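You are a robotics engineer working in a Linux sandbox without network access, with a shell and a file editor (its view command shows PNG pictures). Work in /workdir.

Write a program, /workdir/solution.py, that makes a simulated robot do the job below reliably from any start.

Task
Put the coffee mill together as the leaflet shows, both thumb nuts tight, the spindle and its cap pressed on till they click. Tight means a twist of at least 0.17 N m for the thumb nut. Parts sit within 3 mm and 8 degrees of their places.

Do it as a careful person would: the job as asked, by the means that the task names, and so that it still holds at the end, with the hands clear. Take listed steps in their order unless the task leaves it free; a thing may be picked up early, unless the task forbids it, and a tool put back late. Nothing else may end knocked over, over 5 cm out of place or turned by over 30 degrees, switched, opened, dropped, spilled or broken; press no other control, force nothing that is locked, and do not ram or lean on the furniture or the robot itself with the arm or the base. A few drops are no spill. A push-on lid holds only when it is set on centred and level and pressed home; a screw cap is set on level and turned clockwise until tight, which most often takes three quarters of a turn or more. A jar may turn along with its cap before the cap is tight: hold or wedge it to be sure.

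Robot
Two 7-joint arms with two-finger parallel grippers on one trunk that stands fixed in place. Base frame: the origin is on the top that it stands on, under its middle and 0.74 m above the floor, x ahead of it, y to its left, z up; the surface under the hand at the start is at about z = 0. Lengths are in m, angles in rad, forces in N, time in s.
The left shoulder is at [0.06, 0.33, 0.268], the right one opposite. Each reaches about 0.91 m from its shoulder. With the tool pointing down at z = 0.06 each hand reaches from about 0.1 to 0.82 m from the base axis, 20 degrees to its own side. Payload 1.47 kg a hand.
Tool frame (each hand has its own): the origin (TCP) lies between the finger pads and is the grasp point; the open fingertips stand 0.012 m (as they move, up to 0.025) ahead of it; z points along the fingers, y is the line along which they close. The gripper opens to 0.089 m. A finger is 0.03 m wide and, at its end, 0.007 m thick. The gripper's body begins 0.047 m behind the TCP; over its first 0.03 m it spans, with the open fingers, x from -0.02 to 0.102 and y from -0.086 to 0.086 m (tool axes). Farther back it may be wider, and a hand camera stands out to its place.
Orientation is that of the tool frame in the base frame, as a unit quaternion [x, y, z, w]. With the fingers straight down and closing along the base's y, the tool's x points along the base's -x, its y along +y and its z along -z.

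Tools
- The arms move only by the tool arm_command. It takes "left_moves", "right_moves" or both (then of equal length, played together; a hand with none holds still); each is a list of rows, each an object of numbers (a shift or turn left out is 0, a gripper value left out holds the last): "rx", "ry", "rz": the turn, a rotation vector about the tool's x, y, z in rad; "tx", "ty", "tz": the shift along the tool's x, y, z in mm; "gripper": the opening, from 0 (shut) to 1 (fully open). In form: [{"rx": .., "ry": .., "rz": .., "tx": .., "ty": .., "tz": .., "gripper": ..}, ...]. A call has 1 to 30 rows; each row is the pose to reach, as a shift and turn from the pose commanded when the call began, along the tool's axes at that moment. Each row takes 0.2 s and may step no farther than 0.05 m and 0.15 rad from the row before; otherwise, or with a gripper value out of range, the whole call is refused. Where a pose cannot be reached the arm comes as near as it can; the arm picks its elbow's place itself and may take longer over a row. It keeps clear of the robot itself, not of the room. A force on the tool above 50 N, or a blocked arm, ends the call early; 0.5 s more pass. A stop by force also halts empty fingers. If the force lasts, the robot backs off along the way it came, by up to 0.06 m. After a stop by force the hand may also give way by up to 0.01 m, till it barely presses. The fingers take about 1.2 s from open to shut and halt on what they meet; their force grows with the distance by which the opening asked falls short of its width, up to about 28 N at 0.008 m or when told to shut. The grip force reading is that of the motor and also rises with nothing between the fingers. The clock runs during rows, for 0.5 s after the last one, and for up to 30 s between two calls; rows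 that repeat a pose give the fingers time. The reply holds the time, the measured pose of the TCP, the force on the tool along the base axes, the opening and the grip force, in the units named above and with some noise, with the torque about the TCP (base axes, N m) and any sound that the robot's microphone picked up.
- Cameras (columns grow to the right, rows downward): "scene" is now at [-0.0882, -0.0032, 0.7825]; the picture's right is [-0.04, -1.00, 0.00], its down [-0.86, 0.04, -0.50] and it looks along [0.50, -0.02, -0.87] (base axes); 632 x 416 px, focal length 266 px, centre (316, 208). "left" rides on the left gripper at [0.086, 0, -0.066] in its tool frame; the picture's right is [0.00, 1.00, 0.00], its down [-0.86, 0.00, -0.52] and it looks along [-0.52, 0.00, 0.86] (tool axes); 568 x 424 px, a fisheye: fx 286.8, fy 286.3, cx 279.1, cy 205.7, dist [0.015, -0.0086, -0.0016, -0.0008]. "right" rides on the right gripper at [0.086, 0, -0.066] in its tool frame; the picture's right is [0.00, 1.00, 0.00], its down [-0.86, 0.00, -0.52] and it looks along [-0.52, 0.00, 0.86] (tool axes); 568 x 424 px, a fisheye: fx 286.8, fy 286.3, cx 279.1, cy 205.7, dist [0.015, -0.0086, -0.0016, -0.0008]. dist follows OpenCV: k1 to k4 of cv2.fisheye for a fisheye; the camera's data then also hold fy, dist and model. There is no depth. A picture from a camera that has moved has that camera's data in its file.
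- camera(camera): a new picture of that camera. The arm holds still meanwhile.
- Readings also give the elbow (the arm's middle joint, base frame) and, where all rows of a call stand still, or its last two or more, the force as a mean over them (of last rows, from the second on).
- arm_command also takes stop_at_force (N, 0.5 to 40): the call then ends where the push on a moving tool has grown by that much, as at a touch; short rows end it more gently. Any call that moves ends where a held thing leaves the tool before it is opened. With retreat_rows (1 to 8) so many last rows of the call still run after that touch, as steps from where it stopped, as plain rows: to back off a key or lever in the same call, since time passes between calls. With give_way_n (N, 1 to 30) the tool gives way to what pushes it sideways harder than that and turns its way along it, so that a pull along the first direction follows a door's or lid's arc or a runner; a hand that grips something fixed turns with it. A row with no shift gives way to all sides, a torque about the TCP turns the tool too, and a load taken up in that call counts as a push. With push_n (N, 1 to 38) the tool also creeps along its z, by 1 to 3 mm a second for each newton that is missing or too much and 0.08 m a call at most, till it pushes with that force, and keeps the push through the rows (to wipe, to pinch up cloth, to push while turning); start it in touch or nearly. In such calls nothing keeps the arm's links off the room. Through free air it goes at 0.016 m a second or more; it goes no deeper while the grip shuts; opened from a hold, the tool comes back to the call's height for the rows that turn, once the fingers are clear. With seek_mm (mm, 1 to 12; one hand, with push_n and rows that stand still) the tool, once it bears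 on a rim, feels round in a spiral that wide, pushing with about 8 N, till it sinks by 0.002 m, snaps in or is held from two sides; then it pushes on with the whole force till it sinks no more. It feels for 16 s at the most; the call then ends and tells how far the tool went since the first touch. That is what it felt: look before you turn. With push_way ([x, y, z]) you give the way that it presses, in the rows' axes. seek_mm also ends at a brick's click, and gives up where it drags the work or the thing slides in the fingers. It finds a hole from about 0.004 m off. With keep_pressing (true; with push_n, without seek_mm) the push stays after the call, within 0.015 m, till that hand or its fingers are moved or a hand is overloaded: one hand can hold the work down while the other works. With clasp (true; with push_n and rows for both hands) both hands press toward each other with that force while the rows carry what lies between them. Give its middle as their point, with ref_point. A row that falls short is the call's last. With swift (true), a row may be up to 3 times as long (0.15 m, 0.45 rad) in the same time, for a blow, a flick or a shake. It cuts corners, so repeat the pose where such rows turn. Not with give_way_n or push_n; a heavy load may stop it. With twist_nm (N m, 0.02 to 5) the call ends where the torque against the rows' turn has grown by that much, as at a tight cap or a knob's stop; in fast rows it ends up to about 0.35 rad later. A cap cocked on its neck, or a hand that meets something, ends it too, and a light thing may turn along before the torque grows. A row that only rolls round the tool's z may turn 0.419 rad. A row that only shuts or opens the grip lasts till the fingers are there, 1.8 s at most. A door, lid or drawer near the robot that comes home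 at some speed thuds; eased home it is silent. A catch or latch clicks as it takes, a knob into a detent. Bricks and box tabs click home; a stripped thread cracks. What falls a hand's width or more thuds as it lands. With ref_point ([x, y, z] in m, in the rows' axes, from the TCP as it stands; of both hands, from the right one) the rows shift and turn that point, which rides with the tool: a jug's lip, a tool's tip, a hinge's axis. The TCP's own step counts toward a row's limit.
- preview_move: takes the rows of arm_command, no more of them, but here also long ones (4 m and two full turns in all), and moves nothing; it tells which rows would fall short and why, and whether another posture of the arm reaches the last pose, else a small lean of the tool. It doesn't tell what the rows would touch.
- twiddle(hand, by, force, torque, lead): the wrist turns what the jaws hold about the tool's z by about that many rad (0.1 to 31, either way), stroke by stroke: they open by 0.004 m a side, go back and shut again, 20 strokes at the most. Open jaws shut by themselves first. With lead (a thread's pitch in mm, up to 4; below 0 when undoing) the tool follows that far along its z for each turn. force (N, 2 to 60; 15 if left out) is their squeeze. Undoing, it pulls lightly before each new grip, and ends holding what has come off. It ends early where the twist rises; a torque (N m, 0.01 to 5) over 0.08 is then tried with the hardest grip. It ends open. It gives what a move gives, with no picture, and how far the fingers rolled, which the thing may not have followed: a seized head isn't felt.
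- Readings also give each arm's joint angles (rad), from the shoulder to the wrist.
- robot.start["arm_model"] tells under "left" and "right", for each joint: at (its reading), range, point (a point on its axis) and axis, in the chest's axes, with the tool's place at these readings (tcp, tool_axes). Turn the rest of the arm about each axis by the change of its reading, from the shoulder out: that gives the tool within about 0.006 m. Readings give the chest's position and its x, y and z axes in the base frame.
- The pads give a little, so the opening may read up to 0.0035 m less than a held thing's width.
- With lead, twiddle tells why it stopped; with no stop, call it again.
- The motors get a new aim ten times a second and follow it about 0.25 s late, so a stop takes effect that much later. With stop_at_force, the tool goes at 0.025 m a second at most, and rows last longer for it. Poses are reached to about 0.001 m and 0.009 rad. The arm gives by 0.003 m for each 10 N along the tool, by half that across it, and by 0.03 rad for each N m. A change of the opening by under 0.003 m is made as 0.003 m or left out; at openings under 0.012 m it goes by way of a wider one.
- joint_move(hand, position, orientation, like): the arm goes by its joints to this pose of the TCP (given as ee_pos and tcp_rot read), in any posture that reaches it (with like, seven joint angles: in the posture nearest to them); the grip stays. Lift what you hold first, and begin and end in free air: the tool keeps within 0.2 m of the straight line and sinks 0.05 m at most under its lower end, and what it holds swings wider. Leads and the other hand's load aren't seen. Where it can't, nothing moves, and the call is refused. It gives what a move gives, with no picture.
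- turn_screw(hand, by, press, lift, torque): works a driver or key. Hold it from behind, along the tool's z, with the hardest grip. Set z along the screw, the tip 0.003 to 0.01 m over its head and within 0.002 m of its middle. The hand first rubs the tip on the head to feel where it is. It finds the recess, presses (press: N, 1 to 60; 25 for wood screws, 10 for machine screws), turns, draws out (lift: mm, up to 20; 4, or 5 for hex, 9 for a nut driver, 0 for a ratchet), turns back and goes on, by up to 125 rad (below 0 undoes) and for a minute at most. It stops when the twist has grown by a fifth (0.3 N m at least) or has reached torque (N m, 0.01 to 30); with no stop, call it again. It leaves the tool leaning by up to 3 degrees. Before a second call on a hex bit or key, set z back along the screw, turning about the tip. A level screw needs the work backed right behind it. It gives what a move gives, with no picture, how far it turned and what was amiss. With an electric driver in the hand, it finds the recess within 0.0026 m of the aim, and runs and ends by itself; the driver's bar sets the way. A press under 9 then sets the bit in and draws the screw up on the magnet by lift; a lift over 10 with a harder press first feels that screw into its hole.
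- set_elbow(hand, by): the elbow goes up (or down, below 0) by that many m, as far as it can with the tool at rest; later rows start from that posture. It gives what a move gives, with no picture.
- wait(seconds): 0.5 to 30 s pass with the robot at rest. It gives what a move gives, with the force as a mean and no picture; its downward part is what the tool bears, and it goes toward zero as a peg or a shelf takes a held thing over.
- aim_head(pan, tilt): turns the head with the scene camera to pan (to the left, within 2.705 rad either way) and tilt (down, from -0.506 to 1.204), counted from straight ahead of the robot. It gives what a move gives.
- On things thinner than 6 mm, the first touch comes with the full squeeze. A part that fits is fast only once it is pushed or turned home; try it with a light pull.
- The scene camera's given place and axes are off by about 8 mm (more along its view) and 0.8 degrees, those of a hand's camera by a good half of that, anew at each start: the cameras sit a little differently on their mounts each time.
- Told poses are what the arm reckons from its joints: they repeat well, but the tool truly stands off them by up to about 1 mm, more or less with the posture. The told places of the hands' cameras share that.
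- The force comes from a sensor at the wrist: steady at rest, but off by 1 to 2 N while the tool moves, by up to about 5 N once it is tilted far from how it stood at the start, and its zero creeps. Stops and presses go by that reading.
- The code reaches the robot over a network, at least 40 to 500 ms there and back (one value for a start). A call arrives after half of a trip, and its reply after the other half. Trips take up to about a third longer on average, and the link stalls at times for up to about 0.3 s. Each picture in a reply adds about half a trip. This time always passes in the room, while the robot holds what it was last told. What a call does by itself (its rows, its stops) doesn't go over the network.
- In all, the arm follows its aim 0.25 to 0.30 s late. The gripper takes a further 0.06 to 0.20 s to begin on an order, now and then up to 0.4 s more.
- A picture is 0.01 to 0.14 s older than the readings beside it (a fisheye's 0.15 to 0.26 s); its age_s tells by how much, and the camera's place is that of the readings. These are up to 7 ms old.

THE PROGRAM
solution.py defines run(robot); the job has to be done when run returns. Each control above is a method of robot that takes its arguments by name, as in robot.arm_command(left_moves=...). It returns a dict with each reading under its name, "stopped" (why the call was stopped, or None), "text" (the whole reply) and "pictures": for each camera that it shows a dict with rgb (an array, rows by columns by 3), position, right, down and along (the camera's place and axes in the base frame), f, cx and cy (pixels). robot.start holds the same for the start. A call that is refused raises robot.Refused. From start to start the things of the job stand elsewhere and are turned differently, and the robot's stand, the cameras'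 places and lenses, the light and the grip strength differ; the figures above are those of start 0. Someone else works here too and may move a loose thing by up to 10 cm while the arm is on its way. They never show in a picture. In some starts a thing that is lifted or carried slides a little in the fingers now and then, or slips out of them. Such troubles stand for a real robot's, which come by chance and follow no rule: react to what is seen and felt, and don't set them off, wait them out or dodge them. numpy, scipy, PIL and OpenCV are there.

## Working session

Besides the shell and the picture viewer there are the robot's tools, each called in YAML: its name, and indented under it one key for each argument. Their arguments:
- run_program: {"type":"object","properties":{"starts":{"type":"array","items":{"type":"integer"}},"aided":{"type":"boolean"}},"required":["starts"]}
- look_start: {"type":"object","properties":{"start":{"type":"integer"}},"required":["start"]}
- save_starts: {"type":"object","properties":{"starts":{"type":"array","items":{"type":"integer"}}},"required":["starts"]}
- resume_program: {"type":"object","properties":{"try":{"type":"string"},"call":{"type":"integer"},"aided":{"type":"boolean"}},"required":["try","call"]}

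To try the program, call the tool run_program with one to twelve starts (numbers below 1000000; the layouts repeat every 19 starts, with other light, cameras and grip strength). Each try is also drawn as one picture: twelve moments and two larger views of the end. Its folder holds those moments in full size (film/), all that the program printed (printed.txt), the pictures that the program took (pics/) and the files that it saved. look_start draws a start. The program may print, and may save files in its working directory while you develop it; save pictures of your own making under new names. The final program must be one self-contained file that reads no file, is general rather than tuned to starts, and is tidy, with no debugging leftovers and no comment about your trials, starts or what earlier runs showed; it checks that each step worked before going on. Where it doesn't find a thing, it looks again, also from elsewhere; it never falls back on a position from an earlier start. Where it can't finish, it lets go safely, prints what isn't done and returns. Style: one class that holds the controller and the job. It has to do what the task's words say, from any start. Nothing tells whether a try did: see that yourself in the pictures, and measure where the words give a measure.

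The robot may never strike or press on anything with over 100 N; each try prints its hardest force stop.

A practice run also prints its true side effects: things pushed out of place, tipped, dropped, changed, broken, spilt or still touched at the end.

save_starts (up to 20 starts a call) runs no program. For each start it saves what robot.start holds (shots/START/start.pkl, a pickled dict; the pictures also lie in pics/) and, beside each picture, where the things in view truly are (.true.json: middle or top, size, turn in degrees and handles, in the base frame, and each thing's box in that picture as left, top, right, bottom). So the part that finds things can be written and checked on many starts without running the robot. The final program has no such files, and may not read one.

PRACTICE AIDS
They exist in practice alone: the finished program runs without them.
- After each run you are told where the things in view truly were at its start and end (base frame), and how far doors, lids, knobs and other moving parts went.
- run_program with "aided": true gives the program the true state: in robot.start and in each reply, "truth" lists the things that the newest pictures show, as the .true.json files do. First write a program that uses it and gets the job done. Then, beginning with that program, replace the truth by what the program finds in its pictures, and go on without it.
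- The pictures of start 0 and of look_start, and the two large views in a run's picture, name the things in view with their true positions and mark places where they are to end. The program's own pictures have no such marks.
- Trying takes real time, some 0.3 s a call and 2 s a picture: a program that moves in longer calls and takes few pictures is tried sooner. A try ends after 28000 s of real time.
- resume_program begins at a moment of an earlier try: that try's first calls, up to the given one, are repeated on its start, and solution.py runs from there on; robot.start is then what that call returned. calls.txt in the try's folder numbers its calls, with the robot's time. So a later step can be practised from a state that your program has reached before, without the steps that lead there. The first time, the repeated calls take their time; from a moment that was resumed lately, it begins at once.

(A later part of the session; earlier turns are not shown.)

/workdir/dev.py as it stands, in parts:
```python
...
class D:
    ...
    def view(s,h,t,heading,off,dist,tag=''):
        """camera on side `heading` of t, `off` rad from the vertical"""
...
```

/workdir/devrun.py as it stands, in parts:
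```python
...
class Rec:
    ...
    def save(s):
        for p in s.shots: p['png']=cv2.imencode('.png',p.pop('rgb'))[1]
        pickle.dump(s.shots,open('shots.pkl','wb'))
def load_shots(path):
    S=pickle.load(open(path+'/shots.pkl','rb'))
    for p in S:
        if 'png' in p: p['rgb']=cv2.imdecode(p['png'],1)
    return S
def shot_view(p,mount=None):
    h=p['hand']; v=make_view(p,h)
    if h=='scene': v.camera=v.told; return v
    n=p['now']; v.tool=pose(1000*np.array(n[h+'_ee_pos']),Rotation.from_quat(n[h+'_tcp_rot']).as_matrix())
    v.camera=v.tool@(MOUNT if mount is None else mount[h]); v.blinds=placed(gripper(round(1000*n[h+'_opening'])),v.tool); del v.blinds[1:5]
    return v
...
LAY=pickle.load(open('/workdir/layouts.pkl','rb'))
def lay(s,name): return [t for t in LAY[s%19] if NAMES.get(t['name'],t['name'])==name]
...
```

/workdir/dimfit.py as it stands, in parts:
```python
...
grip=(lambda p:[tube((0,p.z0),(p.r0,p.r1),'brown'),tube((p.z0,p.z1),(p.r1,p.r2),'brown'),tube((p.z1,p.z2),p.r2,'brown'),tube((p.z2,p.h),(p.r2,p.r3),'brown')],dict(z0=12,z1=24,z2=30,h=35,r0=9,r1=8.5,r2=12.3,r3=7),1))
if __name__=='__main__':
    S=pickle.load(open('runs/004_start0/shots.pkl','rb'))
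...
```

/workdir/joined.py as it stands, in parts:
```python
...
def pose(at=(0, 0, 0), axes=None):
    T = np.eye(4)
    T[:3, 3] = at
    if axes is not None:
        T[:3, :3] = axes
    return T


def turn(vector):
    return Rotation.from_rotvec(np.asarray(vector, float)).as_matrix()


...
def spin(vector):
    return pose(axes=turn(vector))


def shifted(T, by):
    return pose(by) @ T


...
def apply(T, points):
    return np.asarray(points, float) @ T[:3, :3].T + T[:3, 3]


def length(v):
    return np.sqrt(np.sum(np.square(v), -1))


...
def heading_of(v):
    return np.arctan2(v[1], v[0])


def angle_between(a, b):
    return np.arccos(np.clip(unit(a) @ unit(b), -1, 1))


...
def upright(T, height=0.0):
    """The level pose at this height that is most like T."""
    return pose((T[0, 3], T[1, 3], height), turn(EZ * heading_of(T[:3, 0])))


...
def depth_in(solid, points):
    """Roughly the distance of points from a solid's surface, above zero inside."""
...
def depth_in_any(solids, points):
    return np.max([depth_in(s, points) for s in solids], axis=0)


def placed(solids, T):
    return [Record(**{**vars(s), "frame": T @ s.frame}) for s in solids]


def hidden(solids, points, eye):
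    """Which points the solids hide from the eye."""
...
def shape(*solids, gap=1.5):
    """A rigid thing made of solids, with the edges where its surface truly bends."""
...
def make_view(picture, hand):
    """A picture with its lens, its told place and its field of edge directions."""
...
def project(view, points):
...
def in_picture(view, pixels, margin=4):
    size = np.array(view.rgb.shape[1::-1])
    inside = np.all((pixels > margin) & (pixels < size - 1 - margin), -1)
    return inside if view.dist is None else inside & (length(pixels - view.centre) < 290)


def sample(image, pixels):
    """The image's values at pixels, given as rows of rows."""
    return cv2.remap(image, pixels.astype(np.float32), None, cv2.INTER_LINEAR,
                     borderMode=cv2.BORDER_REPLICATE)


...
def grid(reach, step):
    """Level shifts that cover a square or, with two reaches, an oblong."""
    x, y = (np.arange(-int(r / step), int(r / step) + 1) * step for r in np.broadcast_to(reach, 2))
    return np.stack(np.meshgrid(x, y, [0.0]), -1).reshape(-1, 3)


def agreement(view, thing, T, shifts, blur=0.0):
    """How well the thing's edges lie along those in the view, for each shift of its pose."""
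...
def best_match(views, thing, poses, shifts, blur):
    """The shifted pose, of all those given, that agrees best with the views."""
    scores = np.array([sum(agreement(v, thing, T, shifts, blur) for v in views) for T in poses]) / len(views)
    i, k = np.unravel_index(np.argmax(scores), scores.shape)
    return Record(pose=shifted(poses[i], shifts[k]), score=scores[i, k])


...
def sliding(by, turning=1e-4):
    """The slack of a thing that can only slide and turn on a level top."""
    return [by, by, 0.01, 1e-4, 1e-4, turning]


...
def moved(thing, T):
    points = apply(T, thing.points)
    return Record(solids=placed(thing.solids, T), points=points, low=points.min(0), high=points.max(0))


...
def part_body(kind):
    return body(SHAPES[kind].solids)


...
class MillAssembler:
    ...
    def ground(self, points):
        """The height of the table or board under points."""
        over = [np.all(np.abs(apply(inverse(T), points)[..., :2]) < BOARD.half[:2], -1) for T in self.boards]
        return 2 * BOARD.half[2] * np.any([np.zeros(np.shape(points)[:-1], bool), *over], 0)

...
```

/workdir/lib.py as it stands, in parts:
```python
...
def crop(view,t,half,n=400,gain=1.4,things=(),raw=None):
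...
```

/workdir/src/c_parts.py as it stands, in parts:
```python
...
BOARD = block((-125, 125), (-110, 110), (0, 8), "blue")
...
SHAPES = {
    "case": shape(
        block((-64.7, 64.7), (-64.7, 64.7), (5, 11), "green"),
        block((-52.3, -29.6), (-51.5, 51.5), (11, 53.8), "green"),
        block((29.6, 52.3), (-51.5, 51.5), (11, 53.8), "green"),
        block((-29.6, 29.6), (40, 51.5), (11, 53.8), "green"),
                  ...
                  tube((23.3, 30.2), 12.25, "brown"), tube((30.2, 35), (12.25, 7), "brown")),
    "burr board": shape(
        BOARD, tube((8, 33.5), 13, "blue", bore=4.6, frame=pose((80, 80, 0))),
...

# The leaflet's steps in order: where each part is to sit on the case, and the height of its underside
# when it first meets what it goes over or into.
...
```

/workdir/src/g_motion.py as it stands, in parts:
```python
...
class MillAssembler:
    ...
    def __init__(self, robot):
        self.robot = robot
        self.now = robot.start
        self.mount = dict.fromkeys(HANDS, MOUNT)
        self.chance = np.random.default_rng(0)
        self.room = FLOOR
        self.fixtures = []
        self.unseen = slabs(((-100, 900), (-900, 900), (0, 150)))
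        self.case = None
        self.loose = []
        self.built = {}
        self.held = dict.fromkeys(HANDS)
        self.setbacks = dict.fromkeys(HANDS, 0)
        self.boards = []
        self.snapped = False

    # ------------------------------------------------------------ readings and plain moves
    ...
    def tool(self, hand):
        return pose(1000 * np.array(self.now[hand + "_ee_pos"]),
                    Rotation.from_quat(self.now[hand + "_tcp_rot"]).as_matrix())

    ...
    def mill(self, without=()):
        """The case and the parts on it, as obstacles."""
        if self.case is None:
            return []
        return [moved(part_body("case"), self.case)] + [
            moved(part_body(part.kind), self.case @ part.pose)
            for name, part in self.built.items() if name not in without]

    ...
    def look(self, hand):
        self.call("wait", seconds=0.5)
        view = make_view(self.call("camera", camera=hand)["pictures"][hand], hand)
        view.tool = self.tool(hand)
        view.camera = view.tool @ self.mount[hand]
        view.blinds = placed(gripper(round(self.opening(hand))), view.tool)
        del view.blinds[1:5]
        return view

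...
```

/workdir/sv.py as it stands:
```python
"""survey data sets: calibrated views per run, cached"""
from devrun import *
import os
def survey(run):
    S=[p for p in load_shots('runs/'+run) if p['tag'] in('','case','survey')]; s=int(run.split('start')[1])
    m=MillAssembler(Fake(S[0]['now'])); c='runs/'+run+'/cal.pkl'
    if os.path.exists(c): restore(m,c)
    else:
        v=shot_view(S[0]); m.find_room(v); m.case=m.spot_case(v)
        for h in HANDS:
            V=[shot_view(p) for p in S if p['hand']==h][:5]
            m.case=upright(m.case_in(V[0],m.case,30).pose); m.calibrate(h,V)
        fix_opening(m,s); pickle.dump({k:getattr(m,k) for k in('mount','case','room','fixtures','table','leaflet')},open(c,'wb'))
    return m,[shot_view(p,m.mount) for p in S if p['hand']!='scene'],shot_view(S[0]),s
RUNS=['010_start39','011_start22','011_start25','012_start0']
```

View /workdir/v/a.png

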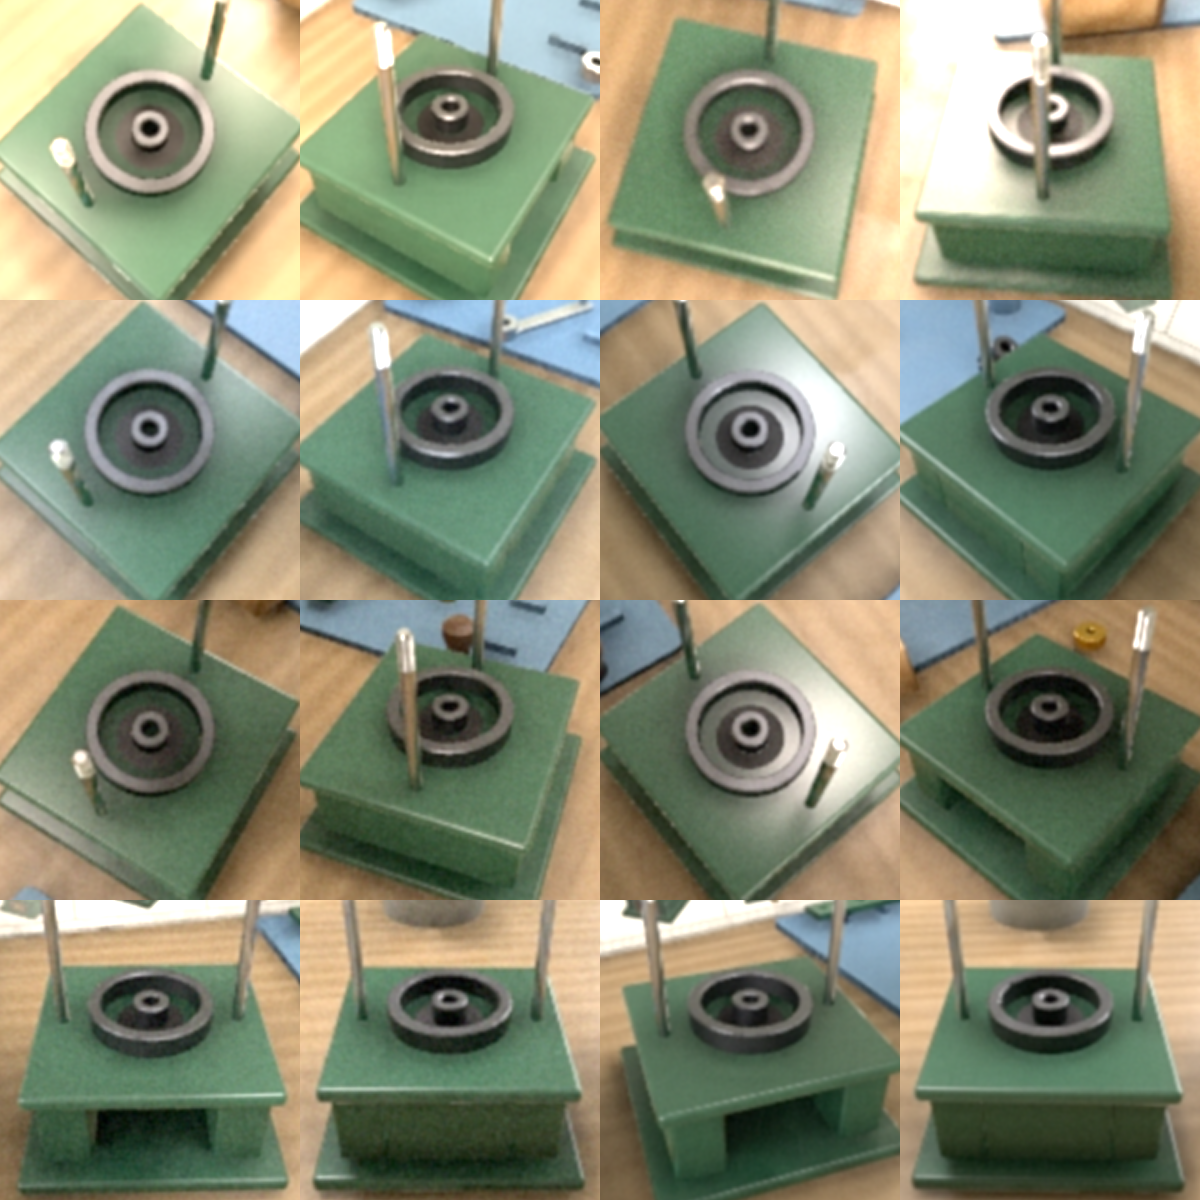

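```bash
cd /workdir; cat > src/d_zcolour.py <<'E'
# ---------------------------------------------------------------- colours

# Each stuff's brightness, redness and blueness against the table's wood, and how widely they stray.
COLOURS = {"table": ((0, 0, 0), (0.16, 0.04, 0.06)), "shade": ((-0.3, 0, 0), (0.12, 0.03, 0.05)),
           "blue": ((-0.1, -0.47, 0.55), (0.3, 0.09, 0.11)),
           "green": ((-0.5, -0.5, 0.0), (0.35, 0.13, 0.12)), "brass": ((0, 0.04, -0.6), (0.55, 0.1, 0.22)),
           "dark": ((-0.8, -0.15, 0.2), (0.35, 0.09, 0.11)), "steel": ((0, -0.18, 0.22), (0.55, 0.06, 0.08)),
           "brown": ((-0.6, 0.07, 0.0), (0.3, 0.08, 0.12)), "copper": ((-0.8, 0.5, -0.4), (0.6, 0.2, 0.25)),
           "wood": ((-0.35, 0.1, -0.17), (0.55, 0.05, 0.09))}


def tints(rgb):
    tone = np.log(rgb + 6)
    return np.stack([tone.mean(-1), tone[..., 0] - tone[..., 1], tone[..., 2] - tone[..., 1]], -1)


def likeness(view, stuff):
    """For each pixel, the odds that it shows this stuff rather than the table or a board."""
    if stuff not in view.fields:
        if "tints" not in view.fields:
            view.fields["tints"] = tints(view.rgb) - view.wood

        def density(name):
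            mean, spread = np.float32(COLOURS[name])
            return (1 + np.square((view.fields["tints"] - mean) / spread).sum(-1) / 5) ** -4 / spread.prod()

        own = density(stuff)
        view.fields[stuff] = own / (own + 6 + sum(density(name) for name in ("table", "shade", "blue") if name != stuff))
    return view.fields[stuff]


@lru_cache(None)
def innards(kind):
    """Points inside a thing, away from its edges, by stuff."""
    points = {}
    for solid in SHAPES[kind].solids:
        drawn = apply(solid.frame, np.random.default_rng(0).uniform(-1, 1, (int(20 + solid.half.prod() ** 0.5), 3))
                      * solid.half)
        points.setdefault(solid.stuff, []).append(drawn[depth_in(solid, drawn) > 0.7])
    return {stuff: np.concatenate(p) for stuff, p in points.items()}


def colour_match(view, kind, T, shifts):
    """How much of a thing, for each shift of its pose, shows its own colours."""
    found = [sample(likeness(view, stuff), project(view, apply(T, points[:60]) + shifts[:, None]))
             for stuff, points in innards(kind).items()]
    return np.concatenate(found, 1).mean(1)
E
cat > t_map.py <<'E'
from sv import *
import sys
def wood_of(V):
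    P=grid((300,450),25)+[300,0,0]
    for h in HANDS:
        w=np.concatenate([tints(sample(v.rgb,project(v,P)[in_picture(v,project(v,P),40)][None])[0]) for v in V if v.hand==h])
        w=np.median(w[(w[:,1]>0.04)&(w[:,2]<-0.08)],0)
        for v in V:
            if v.hand==h: v.wood=w
if __name__=='__main__':
  ims=[]
  for run in RUNS[:2]:
    m,V,sc,s=survey(run); wood_of(V); t0=time.time()
    P=(grid((400,600),4)+[300,0,14]); sh=(301,201)
    scr=[s for b in FRAME+m.fixtures for s in b.solids]+placed(SHAPES['case'].solids,m.case)
    PX=[];W=[]
    for v in V:
        e=v.camera[:3,3]; px=project(v,P); C=P.reshape(301,201,3)[::3,::3].reshape(-1,3)
        ok=cv2.resize((~hidden(v.blinds+scr,C,e)).reshape(101,67).astype(np.float32),(201,301))>0.99
        d=length(P-e); W.append(ok*(in_picture(v,px,8)*((300/d)**2*(e[2]/d)**2)**2).reshape(sh)); PX.append(px.reshape(*sh,2))
    print(time.time()-t0)
    for stuff in ('blue','brass','dark','steel','brown','wood'):
        M=sum(w*sample(likeness(v,stuff),px) for v,w,px in zip(V,W,PX))/(sum(W)+0.01)
        im=cv2.resize(np.dstack([(255*M.T[::-1,::-1]).astype(np.uint8)]*3),None,fx=1.4,fy=1.4); cv2.putText(im,stuff,(5,270),0,.5,(255,255,0),1)
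        for t in LAY[s%19]:
            if t['name'] in NAMES and stuff in innards(NAMES[t['name']]): cv2.circle(im,(int((600-t['centre'][1]*1000)/4*1.4),int((700-t['centre'][0]*1000)/4*1.4)),12,(255,0,0),1)
        ims.append(im)
    print(time.time()-t0)
  save('v/a.png',ims,3)
E
python t_map.py
```

```text
0.6582827568054199
3.951192855834961
0.6507077217102051
3.6608645915985107
```

View /workdir/v/a.png

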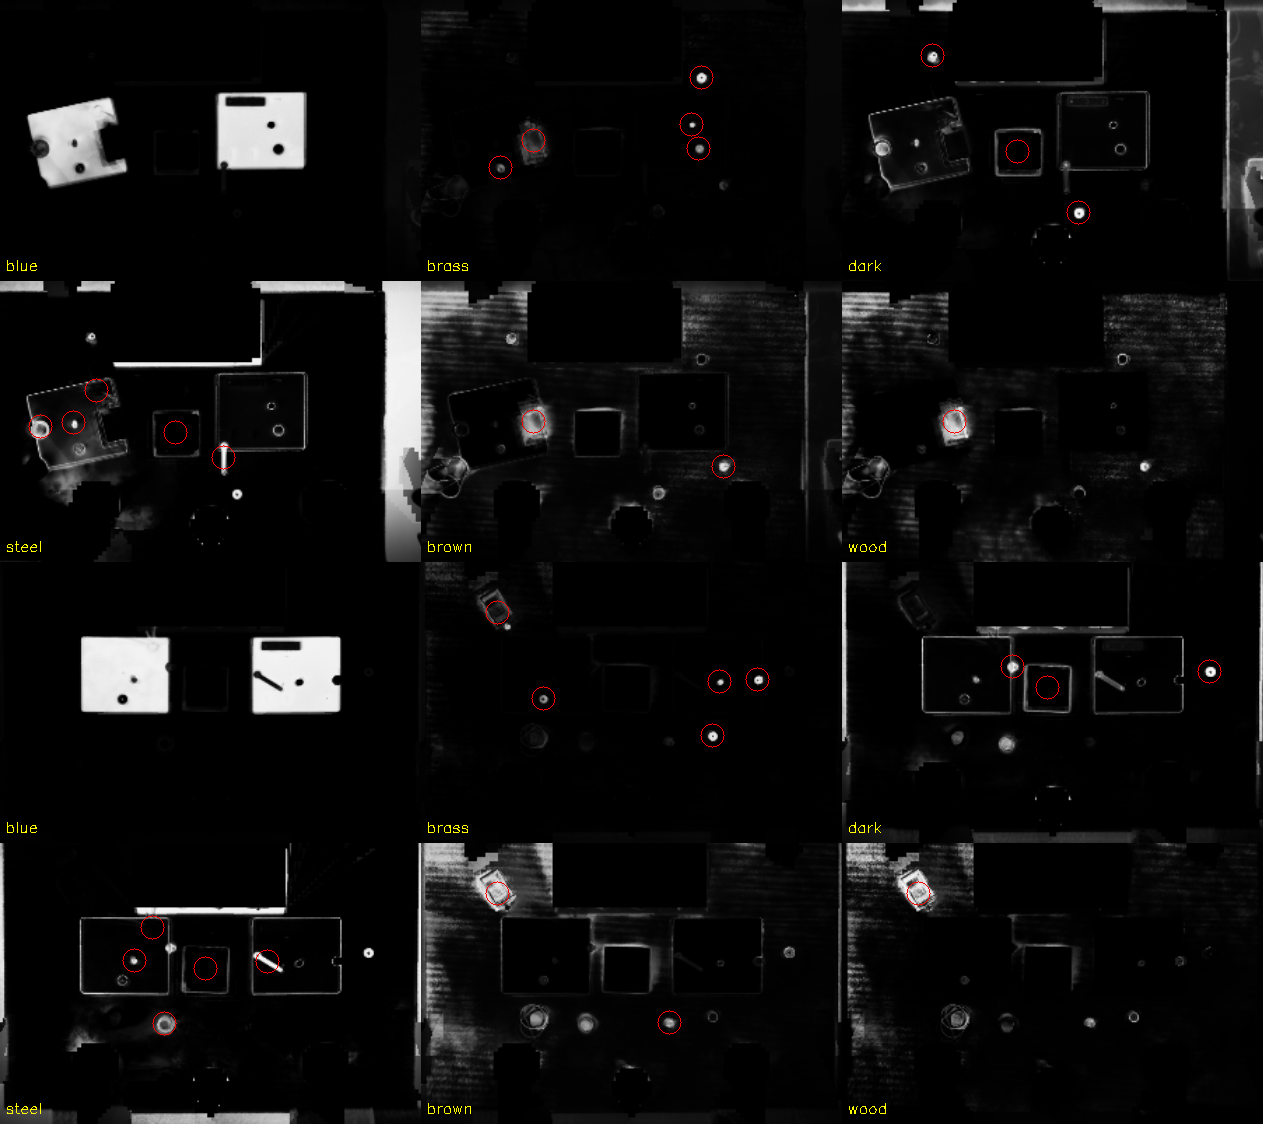

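```bash
cd /workdir; cat >> src/d_zcolour.py <<'E'


def rating(views, kind, T, shifts=np.zeros((1, 3)), blur=0.0):
    """How well a part at a pose suits the views in edges and colour, for each shift of the pose."""
    return sum(agreement(v, SHAPES[kind], T, shifts, blur) + 0.3 * colour_match(v, kind, T, shifts)
               for v in views) / len(views)


def attitudes(kind, tilts):
    """Turns of a part that tip its z by each of the tilts, toward all sides."""
    found = []
    for tilt in tilts:
        if not SHAPES[kind].round:
            headings = range(0, 180 if kind == "bridge" else 360, 8)
            found += [turn(EZ * a * DEG) @ turn(EX * tilt * DEG) for a in headings]
        else:
            count = int(1 + min(length(SHAPES[kind].hull).max(), 60) * 0.8 * abs(np.sin(tilt * DEG)))
            found += [turn(EZ * a * 2 * np.pi / count) @ turn(EY * tilt * DEG) for a in range(count)]
    return found
E
cat > src/i_parts.py <<'E'
    # ------------------------------------------------------------ finding boards and parts

    def learn_wood(self, views):
        """Takes each camera's picture of the table's wood as the measure for its colours."""
        spots = apply(self.table, grid((300, 450), 25))
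        for hand in HANDS:
            pixels = [(view, project(view, spots)) for view in views if view.hand == hand]
            seen = np.concatenate([tints(sample(v.rgb, p[None]))[0, in_picture(v, p, 40)] for v, p in pixels])
            self.wood[hand] = np.median(seen[(seen[:, 1] > 0.03) & (seen[:, 2] < -0.06)], 0)
        for view in views:
            view.wood = self.wood[view.hand]

    def screens(self, view):
        """The solids that may hide a loose part from a view."""
        return view.blinds + [s for o in (*FRAME, *self.fixtures[:1], *self.mill()) for s in o.solids]

    def table_cells(self):
        return apply(self.table, grid((388, 592), 4) + 14 * EZ).reshape(-1, 195, 3)

    def table_map(self, views, stuff):
        """For each cell of the table, the odds that this stuff lies there."""
        cells = self.table_cells()
        total, weights = 0, 0.01
        for view in views:
            if "cells" not in view.fields:
                eye, pixels, coarse = view.camera[:3, 3], project(view, cells), cells[::3, ::3]
                free = ~hidden(self.screens(view), coarse.reshape(-1, 3), eye).reshape(coarse.shape[:2])
                free = cv2.erode(cv2.resize(free.astype(np.float32), cells.shape[1::-1]), None) > 0.99
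                sharpness = (300 * eye[2] / length(cells - eye) ** 2) ** 4
                view.fields["cells"] = pixels, np.minimum(sharpness, 3) * free * in_picture(view, pixels, 8)
            pixels, weight = view.fields["cells"]
            total, weights = total + weight * sample(likeness(view, stuff), pixels), weights + weight
        return total / weights

    def views_of(self, point, views, count):
        """The views that show a point best, from different sides."""
        views = [v for v in views if in_picture(v, project(v, point), 25)]
        around = point + [[0, 0, 0], [9, 9, 0], [-9, 9, 0], [0, -12, 0]]
        views = [v for v in views if not hidden(self.screens(v), around, v.camera[:3, 3]).any()]
        chosen = []
        while views and len(chosen) < count:
            def cost(view):
                way = view.camera[:3, 3] - point
                alike = sum(max(0, 0.5 - angle_between(way, v.camera[:3, 3] - point)) for v in chosen)
                return length(way) * (1 + alike + max(0, angle_between(way, EZ) - 0.7))
            costs = [cost(view) for view in views]
            if chosen and min(costs) > 620:
                break
            chosen.append(views.pop(int(np.argmin(costs))))
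        return chosen

    def find_boards(self, views):
        """Finds the two blue boards, and the parts that are still on their stands."""
        cells = self.table_cells()
        labels, count = ndimage.label(ndimage.binary_opening(self.table_map(views, "blue") > 0.5, iterations=2))
        sizes = ndimage.sum_labels(labels > 0, labels, range(1, count + 1))
        patches = [cells[labels == k + 1, :2] for k in np.argsort(sizes)[::-1][:2] if sizes[k] > 1200]
        if len(patches) == 1 and len(patches[0]) > 4500:
            halves = patches[0][:, 1] > np.median(patches[0][:, 1])
            patches = [patches[0][halves], patches[0][~halves]]
        for patch in patches:
            (x, y), _, angle = cv2.minAreaRect(patch.astype(np.float32))
            seen = self.views_of(np.array([x, y, 8]), views, 4)
            poses = [pose((x, y, 0), turn(EZ * (angle + a + b) * DEG)) for a in (0, 90) for b in (-4, -2, 0, 2, 4)]
            T = best_match(seen, SHAPES["board"], poses, grid(15, 3), 1.5).pose
            T = fit(seen, SHAPES["board"], T, sliding(4, 0.03), (4, 2)).pose
            options = []
            for kind, half in itertools.product(STANDS, (0, np.pi)):
                board = T @ spin(EZ * half)
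                parts = [self.settle(k, board @ pose(at), views, on_stand=True) for k, at in STANDS[kind].items()]
                score = sum(agreement(v, SHAPES[kind], board, np.zeros((1, 3)))[0] for v in seen) / len(seen)
                options.append((score + 0.3 * max(p.score for p in parts), kind, board, parts))
            print("  board", [(k[:4], round(float(s), 2), [round(float(p.score), 2) for p in ps]) for s, k, _, ps in options])
            _, kind, board, parts = max(options, key=lambda option: option[0])
            self.boards.append(board)
            self.fixtures.append(moved(part_body(kind), board))
            self.loose += [part for part in parts if part.score > 0.25]

    def settle(self, kind, T, views, on_stand=False):
        """A part as the views show it near a pose; one that is all but level is taken as level."""
        thing = SHAPES[kind]
        views = self.views_of(apply(T, thing.middle), views, 4)
        if not views:
            return Record(kind=kind, pose=T, score=0.0, views=[], level=False)
        about = 1e-4 if thing.round else 0.15
        if not on_stand:
            T = fit(views, thing, T, [4, 4, 3, 0.25, 0.25, about], (4, 3, 2)).pose
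        under = self.ground(apply(T, thing.hull[thing.hull[:, 2] < 0.5]))
        tilt = angle_between(T[:3, 2], EZ)
        level = on_stand or (tilt < (0.25 if np.ptp(under) == 0 else 0.05) and abs(T[2, 3] - under.max()) < 4)
        if level:
            T = pose(apply(T, thing.middle), upright(T)[:3, :3]) @ pose(-thing.middle) if not on_stand else T
            T = fit(views, thing, upright(T, T[2, 3] if on_stand else under.max()), sliding(2.5, about / 3), (3, 2)).pose
        elif thing.round:
            T = pose(T[:3, 3], turn(EZ * heading_of(T[:3, 2])) @ turn(EY * tilt))
        return Record(kind=kind, pose=T, score=float(rating(views, kind, T)[0]), views=views, level=level)

    def match(self, kind, at, views, tilts, reach):
        """The part of this kind, resting on the ground near a point, that suits the views best."""
        thing = SHAPES[kind]
        seen = self.views_of(at, views, 2 + thing.round)
        if not seen:
            return self.settle(kind, pose(at), [])
        found = []
        for axes in attitudes(kind, tilts):
            T = pose(at, axes) @ pose(-thing.middle)
            shifts, hull = grid(reach, 2.5), apply(T, thing.hull[::len(thing.hull) // 60 + 1])
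            rests = self.ground(hull + shifts[:, None]) - hull[:, 2]
            shifts[:, 2] = rests.max(1) if thing.round else (rests.max(1) - hull[:, 2].min()) / 2
            scores = rating(seen, kind, T, shifts, 1.0)
            found.append((scores.max(), shifted(T, shifts[np.argmax(scores)])))
        found.sort(key=lambda item: -item[0])
        return max((self.settle(kind, T, views) for _, T in found[:3]), key=lambda part: part.score)

    def candidates(self, kind, views, count):
        """Points where the table shows a patch of a part's stuff and size that no known part explains."""
        thing, cells = SHAPES[kind], self.table_cells()
        odds = self.table_map(views, thing.solids[0].stuff)
        for known in self.loose:
            odds[depth_in_any(placed(SHAPES[known.kind].solids, known.pose), cells * [1, 1, 0] + (
                apply(known.pose, SHAPES[known.kind].middle)[2]) * EZ) > -6] = 0
        size = max(thing.solids[0].half[1], 8) / 4
        response = cv2.GaussianBlur(odds, (0, 0), 0.6 * size) - cv2.GaussianBlur(odds, (0, 0), 1.8 * size)
        for _ in range(count):
            best = np.unravel_index(np.argmax(response), response.shape)
            if response[best] > 0.03:
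                yield cells[best]
            response[length(cells - cells[best]) < 4 * size + 12] = 0
E
python - <<'E'
p='/workdir/src/c_parts.py'; s=open(p).read()
s=s.replace('''    "burr board": shape(''','''    "board": shape(BOARD, gap=4),
    "burr board": shape(''')
s=s.replace('''# The leaflet's steps''','''# The parts that come on a stand of their own, with their places on each board.
STANDS = {"burr board": {"spindle": (80, 80, 8), "spring": (-5, 5, 8), "washer": (-5, -70, 16)},
          "crank board": {"bridge": (-45, 80, 16)}}

# The leaflet's steps''')
open(p,'w').write(s)
p='/workdir/src/g_motion.py'; s=open(p).read()
s=s.replace("        self.boards = []\n","        self.boards = []\n        self.wood = {}\n").replace('''        view.tool = self.tool(hand)
''','''        view.tool, view.wood = self.tool(hand), self.wood.get(hand)
''')
open(p,'w').write(s)
E
cat > t_det.py <<'E'
from sv import *
import sys
def err(s,p):
    c=apply(p.pose,SHAPES[p.kind].middle); ts=lay(s,p.kind); t=min(ts,key=lambda t:length(np.array(t['centre'])*1000-c))
    return c-np.array(t['centre'])*1000,t['tilt']
for run in sys.argv[1:] or RUNS:
    m,V,sc,s=survey(run); t0=time.time(); m.learn_wood(V); m.find_boards(V)
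    print(run,round(time.time()-t0,1),[(p.kind,round(p.score,2),err(s,p)[0].round(1).tolist()) for p in m.loose])
    for kind in ('hopper','drawer','ring','crank','collar','cone','nut','cap','grip'):
        t0=time.time(); out=[]
        for at in m.candidates(kind,V,4):
            p=m.match(kind,at,V,(0,),15 if SHAPES[kind].round else 25)
            e,tilt=err(s,p); near=length(e)<25
            txt=f"{p.score:.2f}"
            if SHAPES[kind].round:
                q=m.match(kind,at,V,(25,48,90,180),10); txt+=f"/{q.score:.2f}"
                if q.score>p.score+.02: p=q
            e,tilt=err(s,p)
            if near: txt+=f"* e{e.round(1).tolist()} tilt {np.degrees(angle_between(p.pose[:3,2],EZ)):.0f}/{tilt}"
            out.append(txt)
        print('  ',kind,round(time.time()-t0,1),' | '.join(out))
E
python t_det.py
```

```text
  board [('burr', 0.53, [0.06, 0.05, -0.02]), ('burr', 0.53, [-0.04, 0.01, -0.0]), ('cran', 0.51, [0.02]), ('cran', 0.83, [0.96])]
  board [('burr', 0.49, [-0.14, 0.08, -0.0]), ('burr', 0.83, [0.6, 0.82, 0.95]), ('cran', 0.42, [0.03]), ('cran', 0.45, [0.01])]
010_start39 3.0 [('bridge', 0.96, [-0.7, 0.1, -0.6]), ('spindle', 0.6, [0.4, -0.2, -0.2]), ('spring', 0.82, [-0.7, -0.4, -0.0]), ('washer', 0.95, [0.2, -0.4, -0.2])]
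   hopper 3.7 0.95/0.96* e[0.7, 0.3, -0.5] tilt 11/9 | 0.26/0.52 | 0.25/0.26 | 0.24/0.32
   drawer 7.8 0.81* e[-0.5, 0.9, 0.0] tilt 0/0 | 0.81* e[-0.5, 0.9, 0.0] tilt 0/0 | 0.33 | 0.18
   ring 1.5 0.93/0.93* e[0.5, -0.9, -0.1] tilt 0/0 | 0.16/0.33 | 0.25/0.84 | 0.00/0.00
   crank 2.0 0.22 | 0.49* e[5.0, -0.5, 2.5] tilt 0/7 | 0.00 | 0.00
   collar 1.6 1.07/1.09* e[-0.3, -0.5, -0.2] tilt 0/0 | 0.62/0.66 | 0.56/0.75 | 0.22/0.64
   cone 1.3 0.72/0.89 | 0.89/0.90* e[0.0, -0.2, -0.1] tilt 0/0 | 0.38/0.60 | 0.20/0.53
   nut 1.7 0.34/0.50 | 0.97/0.98* e[-0.4, -0.1, 0.0] tilt 0/0 | 0.93/0.94* e[-0.5, 0.3, -0.0] tilt 0/0 | 0.58/0.60
   cap 1.5 0.51/0.69 | 0.87/0.98* e[0.1, -0.0, -2.9] tilt 178/0 | 0.46/0.64 | 0.33/0.46
   grip 3.0 0.53/0.89* e[0.5, -0.7, 0.7] tilt 179/180 | 0.41/0.68 | 0.38/0.48 | 0.30/0.32
  board [('burr', 0.56, [-0.04, 0.08, 0.01]), ('burr', 0.99, [0.46, 0.1, 1.03]), ('cran', 0.48, [-0.03]), ('cran', 0.52, [0.0])]
  board [('burr', 0.54, [-0.01, 0.07, -0.09]), ('burr', 0.57, [-0.01, 0.0, 0.02]), ('cran', 0.53, [-0.01]), ('cran', 0.85, [1.0])]
011_start22 2.9 [('spindle', 0.46, [0.2, 0.4, -0.3]), ('washer', 1.03, [0.0, 0.3, -0.2]), ('bridge', 1.0, [0.4, -0.4, -0.6])]
   hopper 4.8 0.93/0.77* e[0.4, 1.0, 0.0] tilt 0/0 | 0.19/0.28* e[-22.6, 19.6, 13.2] tilt 45/0 | 0.24/0.29* e[-20.2, -10.1, 10.9] tilt 51/0 | 0.20/0.35
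   drawer 6.5 0.77* e[19.0, 12.1, 0.0] tilt 0/0 | 0.77* e[18.9, 12.1, 0.0] tilt 0/0 | 0.36 | 0.77* e[19.0, 12.1, 0.0] tilt 0/0
   ring 1.2 0.33/0.38 | 0.33/0.36 | 0.31/0.55 | 0.35/0.41
   crank 4.1 0.15 | 0.28 | 0.17 | 1.00* e[0.4, -0.0, -0.5] tilt 0/0
   collar 1.6 1.09/1.10* e[-0.3, -0.4, -0.2] tilt 0/0 | 0.56/0.60 | 0.26/0.55 | 0.26/0.55
   cone 1.3 0.71/0.97 | 0.72/0.89* e[-0.5, 0.2, 1.0] tilt 24/26 | 0.15/0.36 | 0.25/0.42
   nut 1.7 1.06/1.08* e[0.1, -0.4, -0.0] tilt 0/0 | 0.51/0.53 | 1.03/1.03* e[-0.7, -0.7, 0.0] tilt 0/0 | 0.40/0.47
   cap 1.5 0.59/0.81 | 0.56/0.70 | 0.95/1.05* e[0.4, -0.4, -3.3] tilt 177/0 | 0.46/0.57
   grip 3.1 0.86/0.84* e[0.3, 0.4, -0.5] tilt 0/0 | 0.30/0.53 | 0.39/0.58 | 0.23/0.37
  board [('burr', 0.49, [-0.01, -0.0, 0.0]), ('burr', 0.91, [0.51, 0.04, 1.0]), ('cran', 0.46, [-0.02]), ('cran', 0.48, [0.02])]
  board [('burr', 0.53, [0.05, 0.01, -0.07]), ('burr', 0.54, [-0.02, 0.01, 0.03]), ('cran', 0.5, [-0.01]), ('cran', 0.83, [0.99])]
011_start25 2.9 [('spindle', 0.51, [0.6, 0.6, -0.2]), ('washer', 1.0, [-0.1, 0.4, -0.2]), ('bridge', 0.99, [0.4, -0.5, -0.6])]
   hopper 5.0 0.89/0.65* e[-0.7, 0.1, 0.0] tilt 0/0 | 0.23/0.31* e[-9.9, 25.3, 12.0] tilt 48/0 | 0.13/0.30 | 0.16/0.23
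   drawer 5.1 0.66* e[17.5, -4.6, 4.0] tilt 0/5 | 0.30 | 0.23 | 0.29
   ring 2.2 0.25/0.32 | 0.16/0.31 | 0.28/1.07 | 0.09/0.37
   crank 3.9 0.15 | 0.23 | 0.90* e[0.2, -0.5, -0.5] tilt 0/0 | 0.79
   collar 2.2 1.05/1.06* e[-0.3, 0.0, -0.2] tilt 0/0 | 0.50/0.63 | 0.46/0.53 | 0.19/0.30
   cone 2.0 0.61/0.93 | 0.83/0.82* e[-0.6, 0.0, -0.1] tilt 0/0 | 0.32/0.48 | 0.22/0.30
   nut 1.6 0.68/0.81* e[-0.1, 0.2, 2.1] tilt 52/51 | 0.41/0.50 | 1.01/1.01* e[0.1, -0.1, -0.0] tilt 0/0 | 0.26/0.41
   cap 1.6 0.54/0.61 | 0.52/0.65 | 0.93/1.02* e[0.2, -0.2, -3.3] tilt 178/0 | 0.33/0.43
   grip 2.5 0.30/0.62 | 0.34/0.53 | 0.19/0.31 | 0.34/0.53
  board [('burr', 0.55, [0.04, 0.02, -0.1]), ('burr', 0.64, [0.22, 0.03, 0.01]), ('cran', 0.58, [0.05]), ('cran', 0.9, [0.95])]
  board [('burr', 0.43, [0.01, 0.01, 0.04]), ('burr', 0.87, [0.53, 0.13, 1.02]), ('cran', 0.41, [-0.01]), ('cran', 0.41, [-0.05])]
012_start0 2.8 [('bridge', 0.95, [0.6, -0.2, -0.6]), ('spindle', 0.53, [0.3, 0.2, -0.2]), ('washer', 1.02, [-0.0, 0.3, -0.2])]
   hopper 5.2 0.89/0.69* e[-0.5, 0.7, 0.0] tilt 0/0 | 0.89/0.46* e[-0.6, 0.7, 0.0] tilt 0/0 | 0.20/0.23* e[-38.0, 30.9, 4.0] tilt 87/0 | 0.23/0.19
   drawer 6.6 0.38 | 0.83* e[-0.2, 0.5, 0.0] tilt 0/0 | 0.25 | 0.83* e[-0.2, 0.5, 0.0] tilt 0/0
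   ring 1.6 0.41/0.76 | 0.35/0.71 | 0.35/0.71 | 0.49/0.51
   crank 3.6 0.57 | 0.56 | 0.42 | 0.62* e[-0.3, 7.3, -0.5] tilt 0/0
   collar 1.4 1.07/1.13* e[0.4, -0.0, 4.2] tilt 13/0 | 0.60/0.63 | 0.27/0.66 | 0.27/0.68
   cone 1.1 0.71/1.07 | 0.97/0.97* e[1.1, 0.9, -0.1] tilt 0/0 | 0.28/0.68 | 0.28/0.72
   nut 1.3 1.11/1.13* e[-0.8, 1.0, 1.1] tilt 16/0 | 0.45/0.53 | 0.95/0.93* e[1.2, -0.3, 0.0] tilt 0/0 | 0.95/0.95* e[1.2, -0.4, 0.0] tilt 0/0
   cap 1.3 0.64/0.82 | 0.94/1.03* e[0.3, 0.3, -3.0] tilt 178/0 | 0.63/0.71 | 0.22/0.29
   grip 2.8 0.39/0.37 | 0.84/0.82* e[-0.5, 0.7, -0.5] tilt 0/0 | 0.29/0.34 | 0.35/0.35
```

```bash
cd /workdir; cat > t_c.py <<'E'
from sv import *
S=load_shots('runs/015_start0'); st=pickle.load(open('runs/015_start0/state_first_nut.pkl','rb'))
S4=load_shots('runs/004_start0'); print([(i,p['tag']) for i,p in enumerate(S4)][:3],len(S4))
m,V,sc,s=survey('012_start0')
ims=[]
cap=[p for p in st['loose'] if p.kind=='cap'][0]
W=[shot_view(p,st['mount']) for p in S+S4 if p['hand']!='scene']+V
for kind,half in (('cap',16),('grip',26)):
    p=[p for p in st['loose'] if p.kind==kind][0]; c=apply(p.pose,SHAPES[kind].middle)
    vs=sorted([v for v in W if in_picture(v,project(v,c),30) and not hidden(v.blinds,c[None],v.camera[:3,3])[0] and v is not W[9]],key=lambda v:length(v.camera[:3,3]-c))[:6]
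    for v in vs:
        T=fit([v],SHAPES[kind],p.pose,sliding(3),(6,3,2)).pose
        ims.append(crop(v,apply(T,SHAPES[kind].middle),half,250,things=[(SHAPES[kind],T)] if len(ims)%2 else []))
save('v/a.png',ims,6)
E
python t_c.py
```

```text
[(0, 'case'), (1, 'case'), (2, 'case')] 46Traceback (most recent call last):
  File "/workdir/t_c.py", line 7, in <module>
    W=[shot_view(p,st['mount']) for p in S+S4 if p['hand']!='scene']+V
       ~~~~~~~~~^^^^^^^^^^^^^^^
  File "/workdir/devrun.py", line 38, in shot_view
    n=p['now']; v.tool=pose(1000*np.array(n[h+'_ee_pos']),Rotation.from_quat(n[h+'_tcp_rot']).as_matrix())
      ~^^^^^^^
KeyError: 'now'
```

View /workdir/v/a.png

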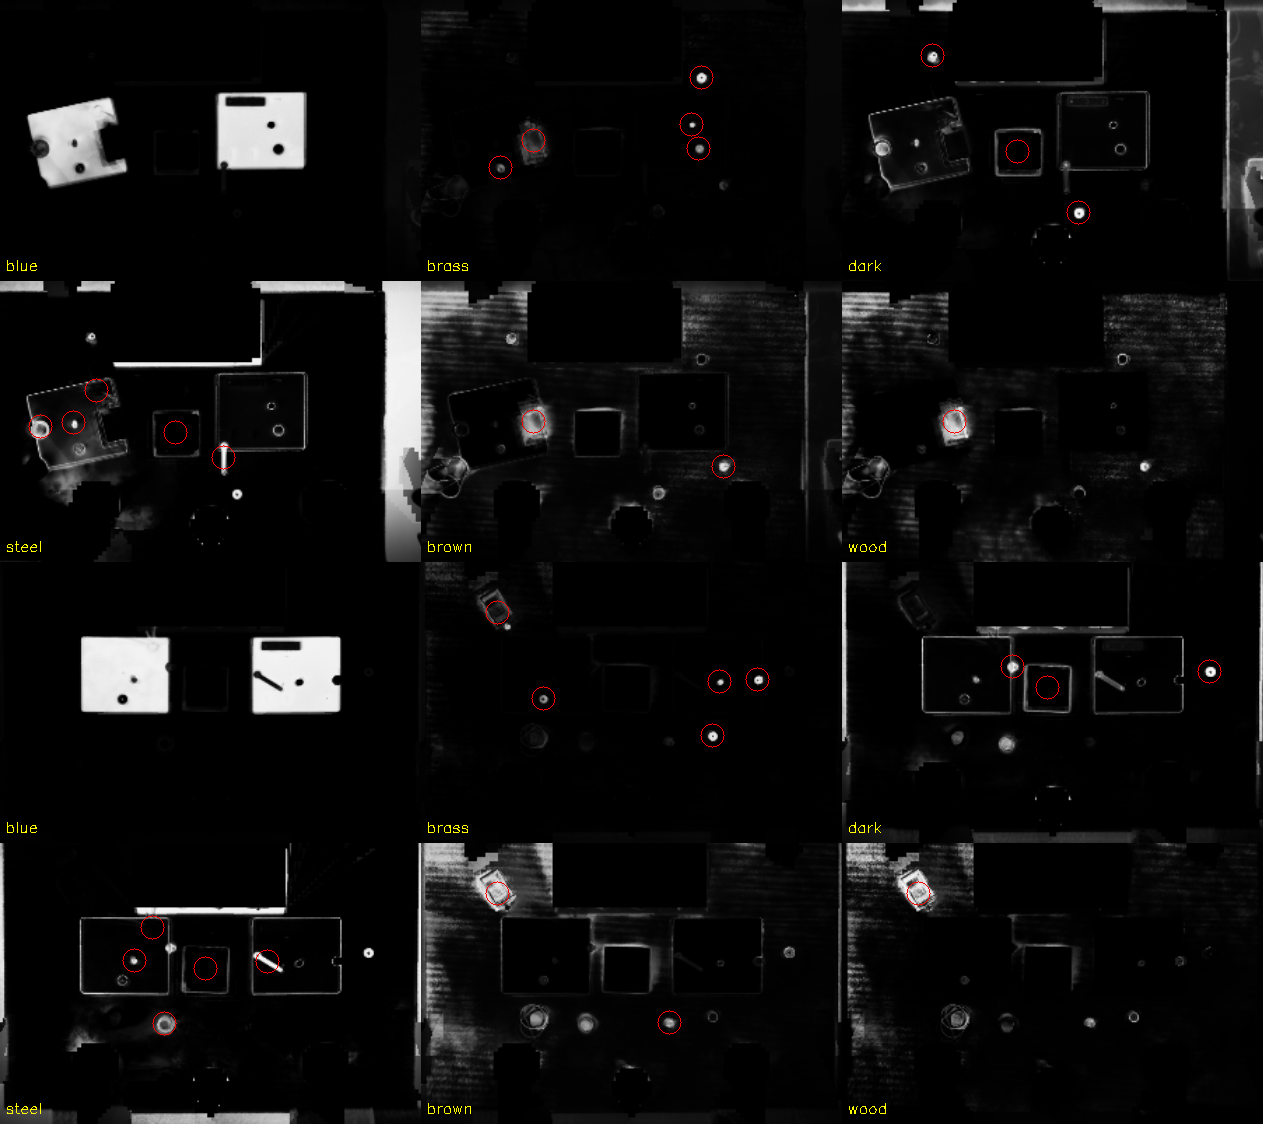

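```bash
cd /workdir; python - <<'E'
s=open('t_c.py').read()
s=s.replace("W=[shot_view(p,st['mount']) for p in S+S4 if p['hand']!='scene']+V","""W=[shot_view(p,st['mount']) for p in S]
print(S4[0].keys())
for p in S4:
    v=make_view(p,p.get('hand','left')); 
    if v.dist is not None and p['tag']!='case': v.camera=v.told; W.append(v)
W+=V""")
open('t_c.py','w').write(s)
E
python t_c.py && echo ok
```

```text
[(0, 'case'), (1, 'case'), (2, 'case')] 46
dict_keys(['position', 'right', 'down', 'along', 'f', 'cx', 'cy', 'fy', 'dist', 'model', 'age_s', 'rgb', 'hand', 'tag', 'tool', 'opening', 'q', 'truth'])
ok
```

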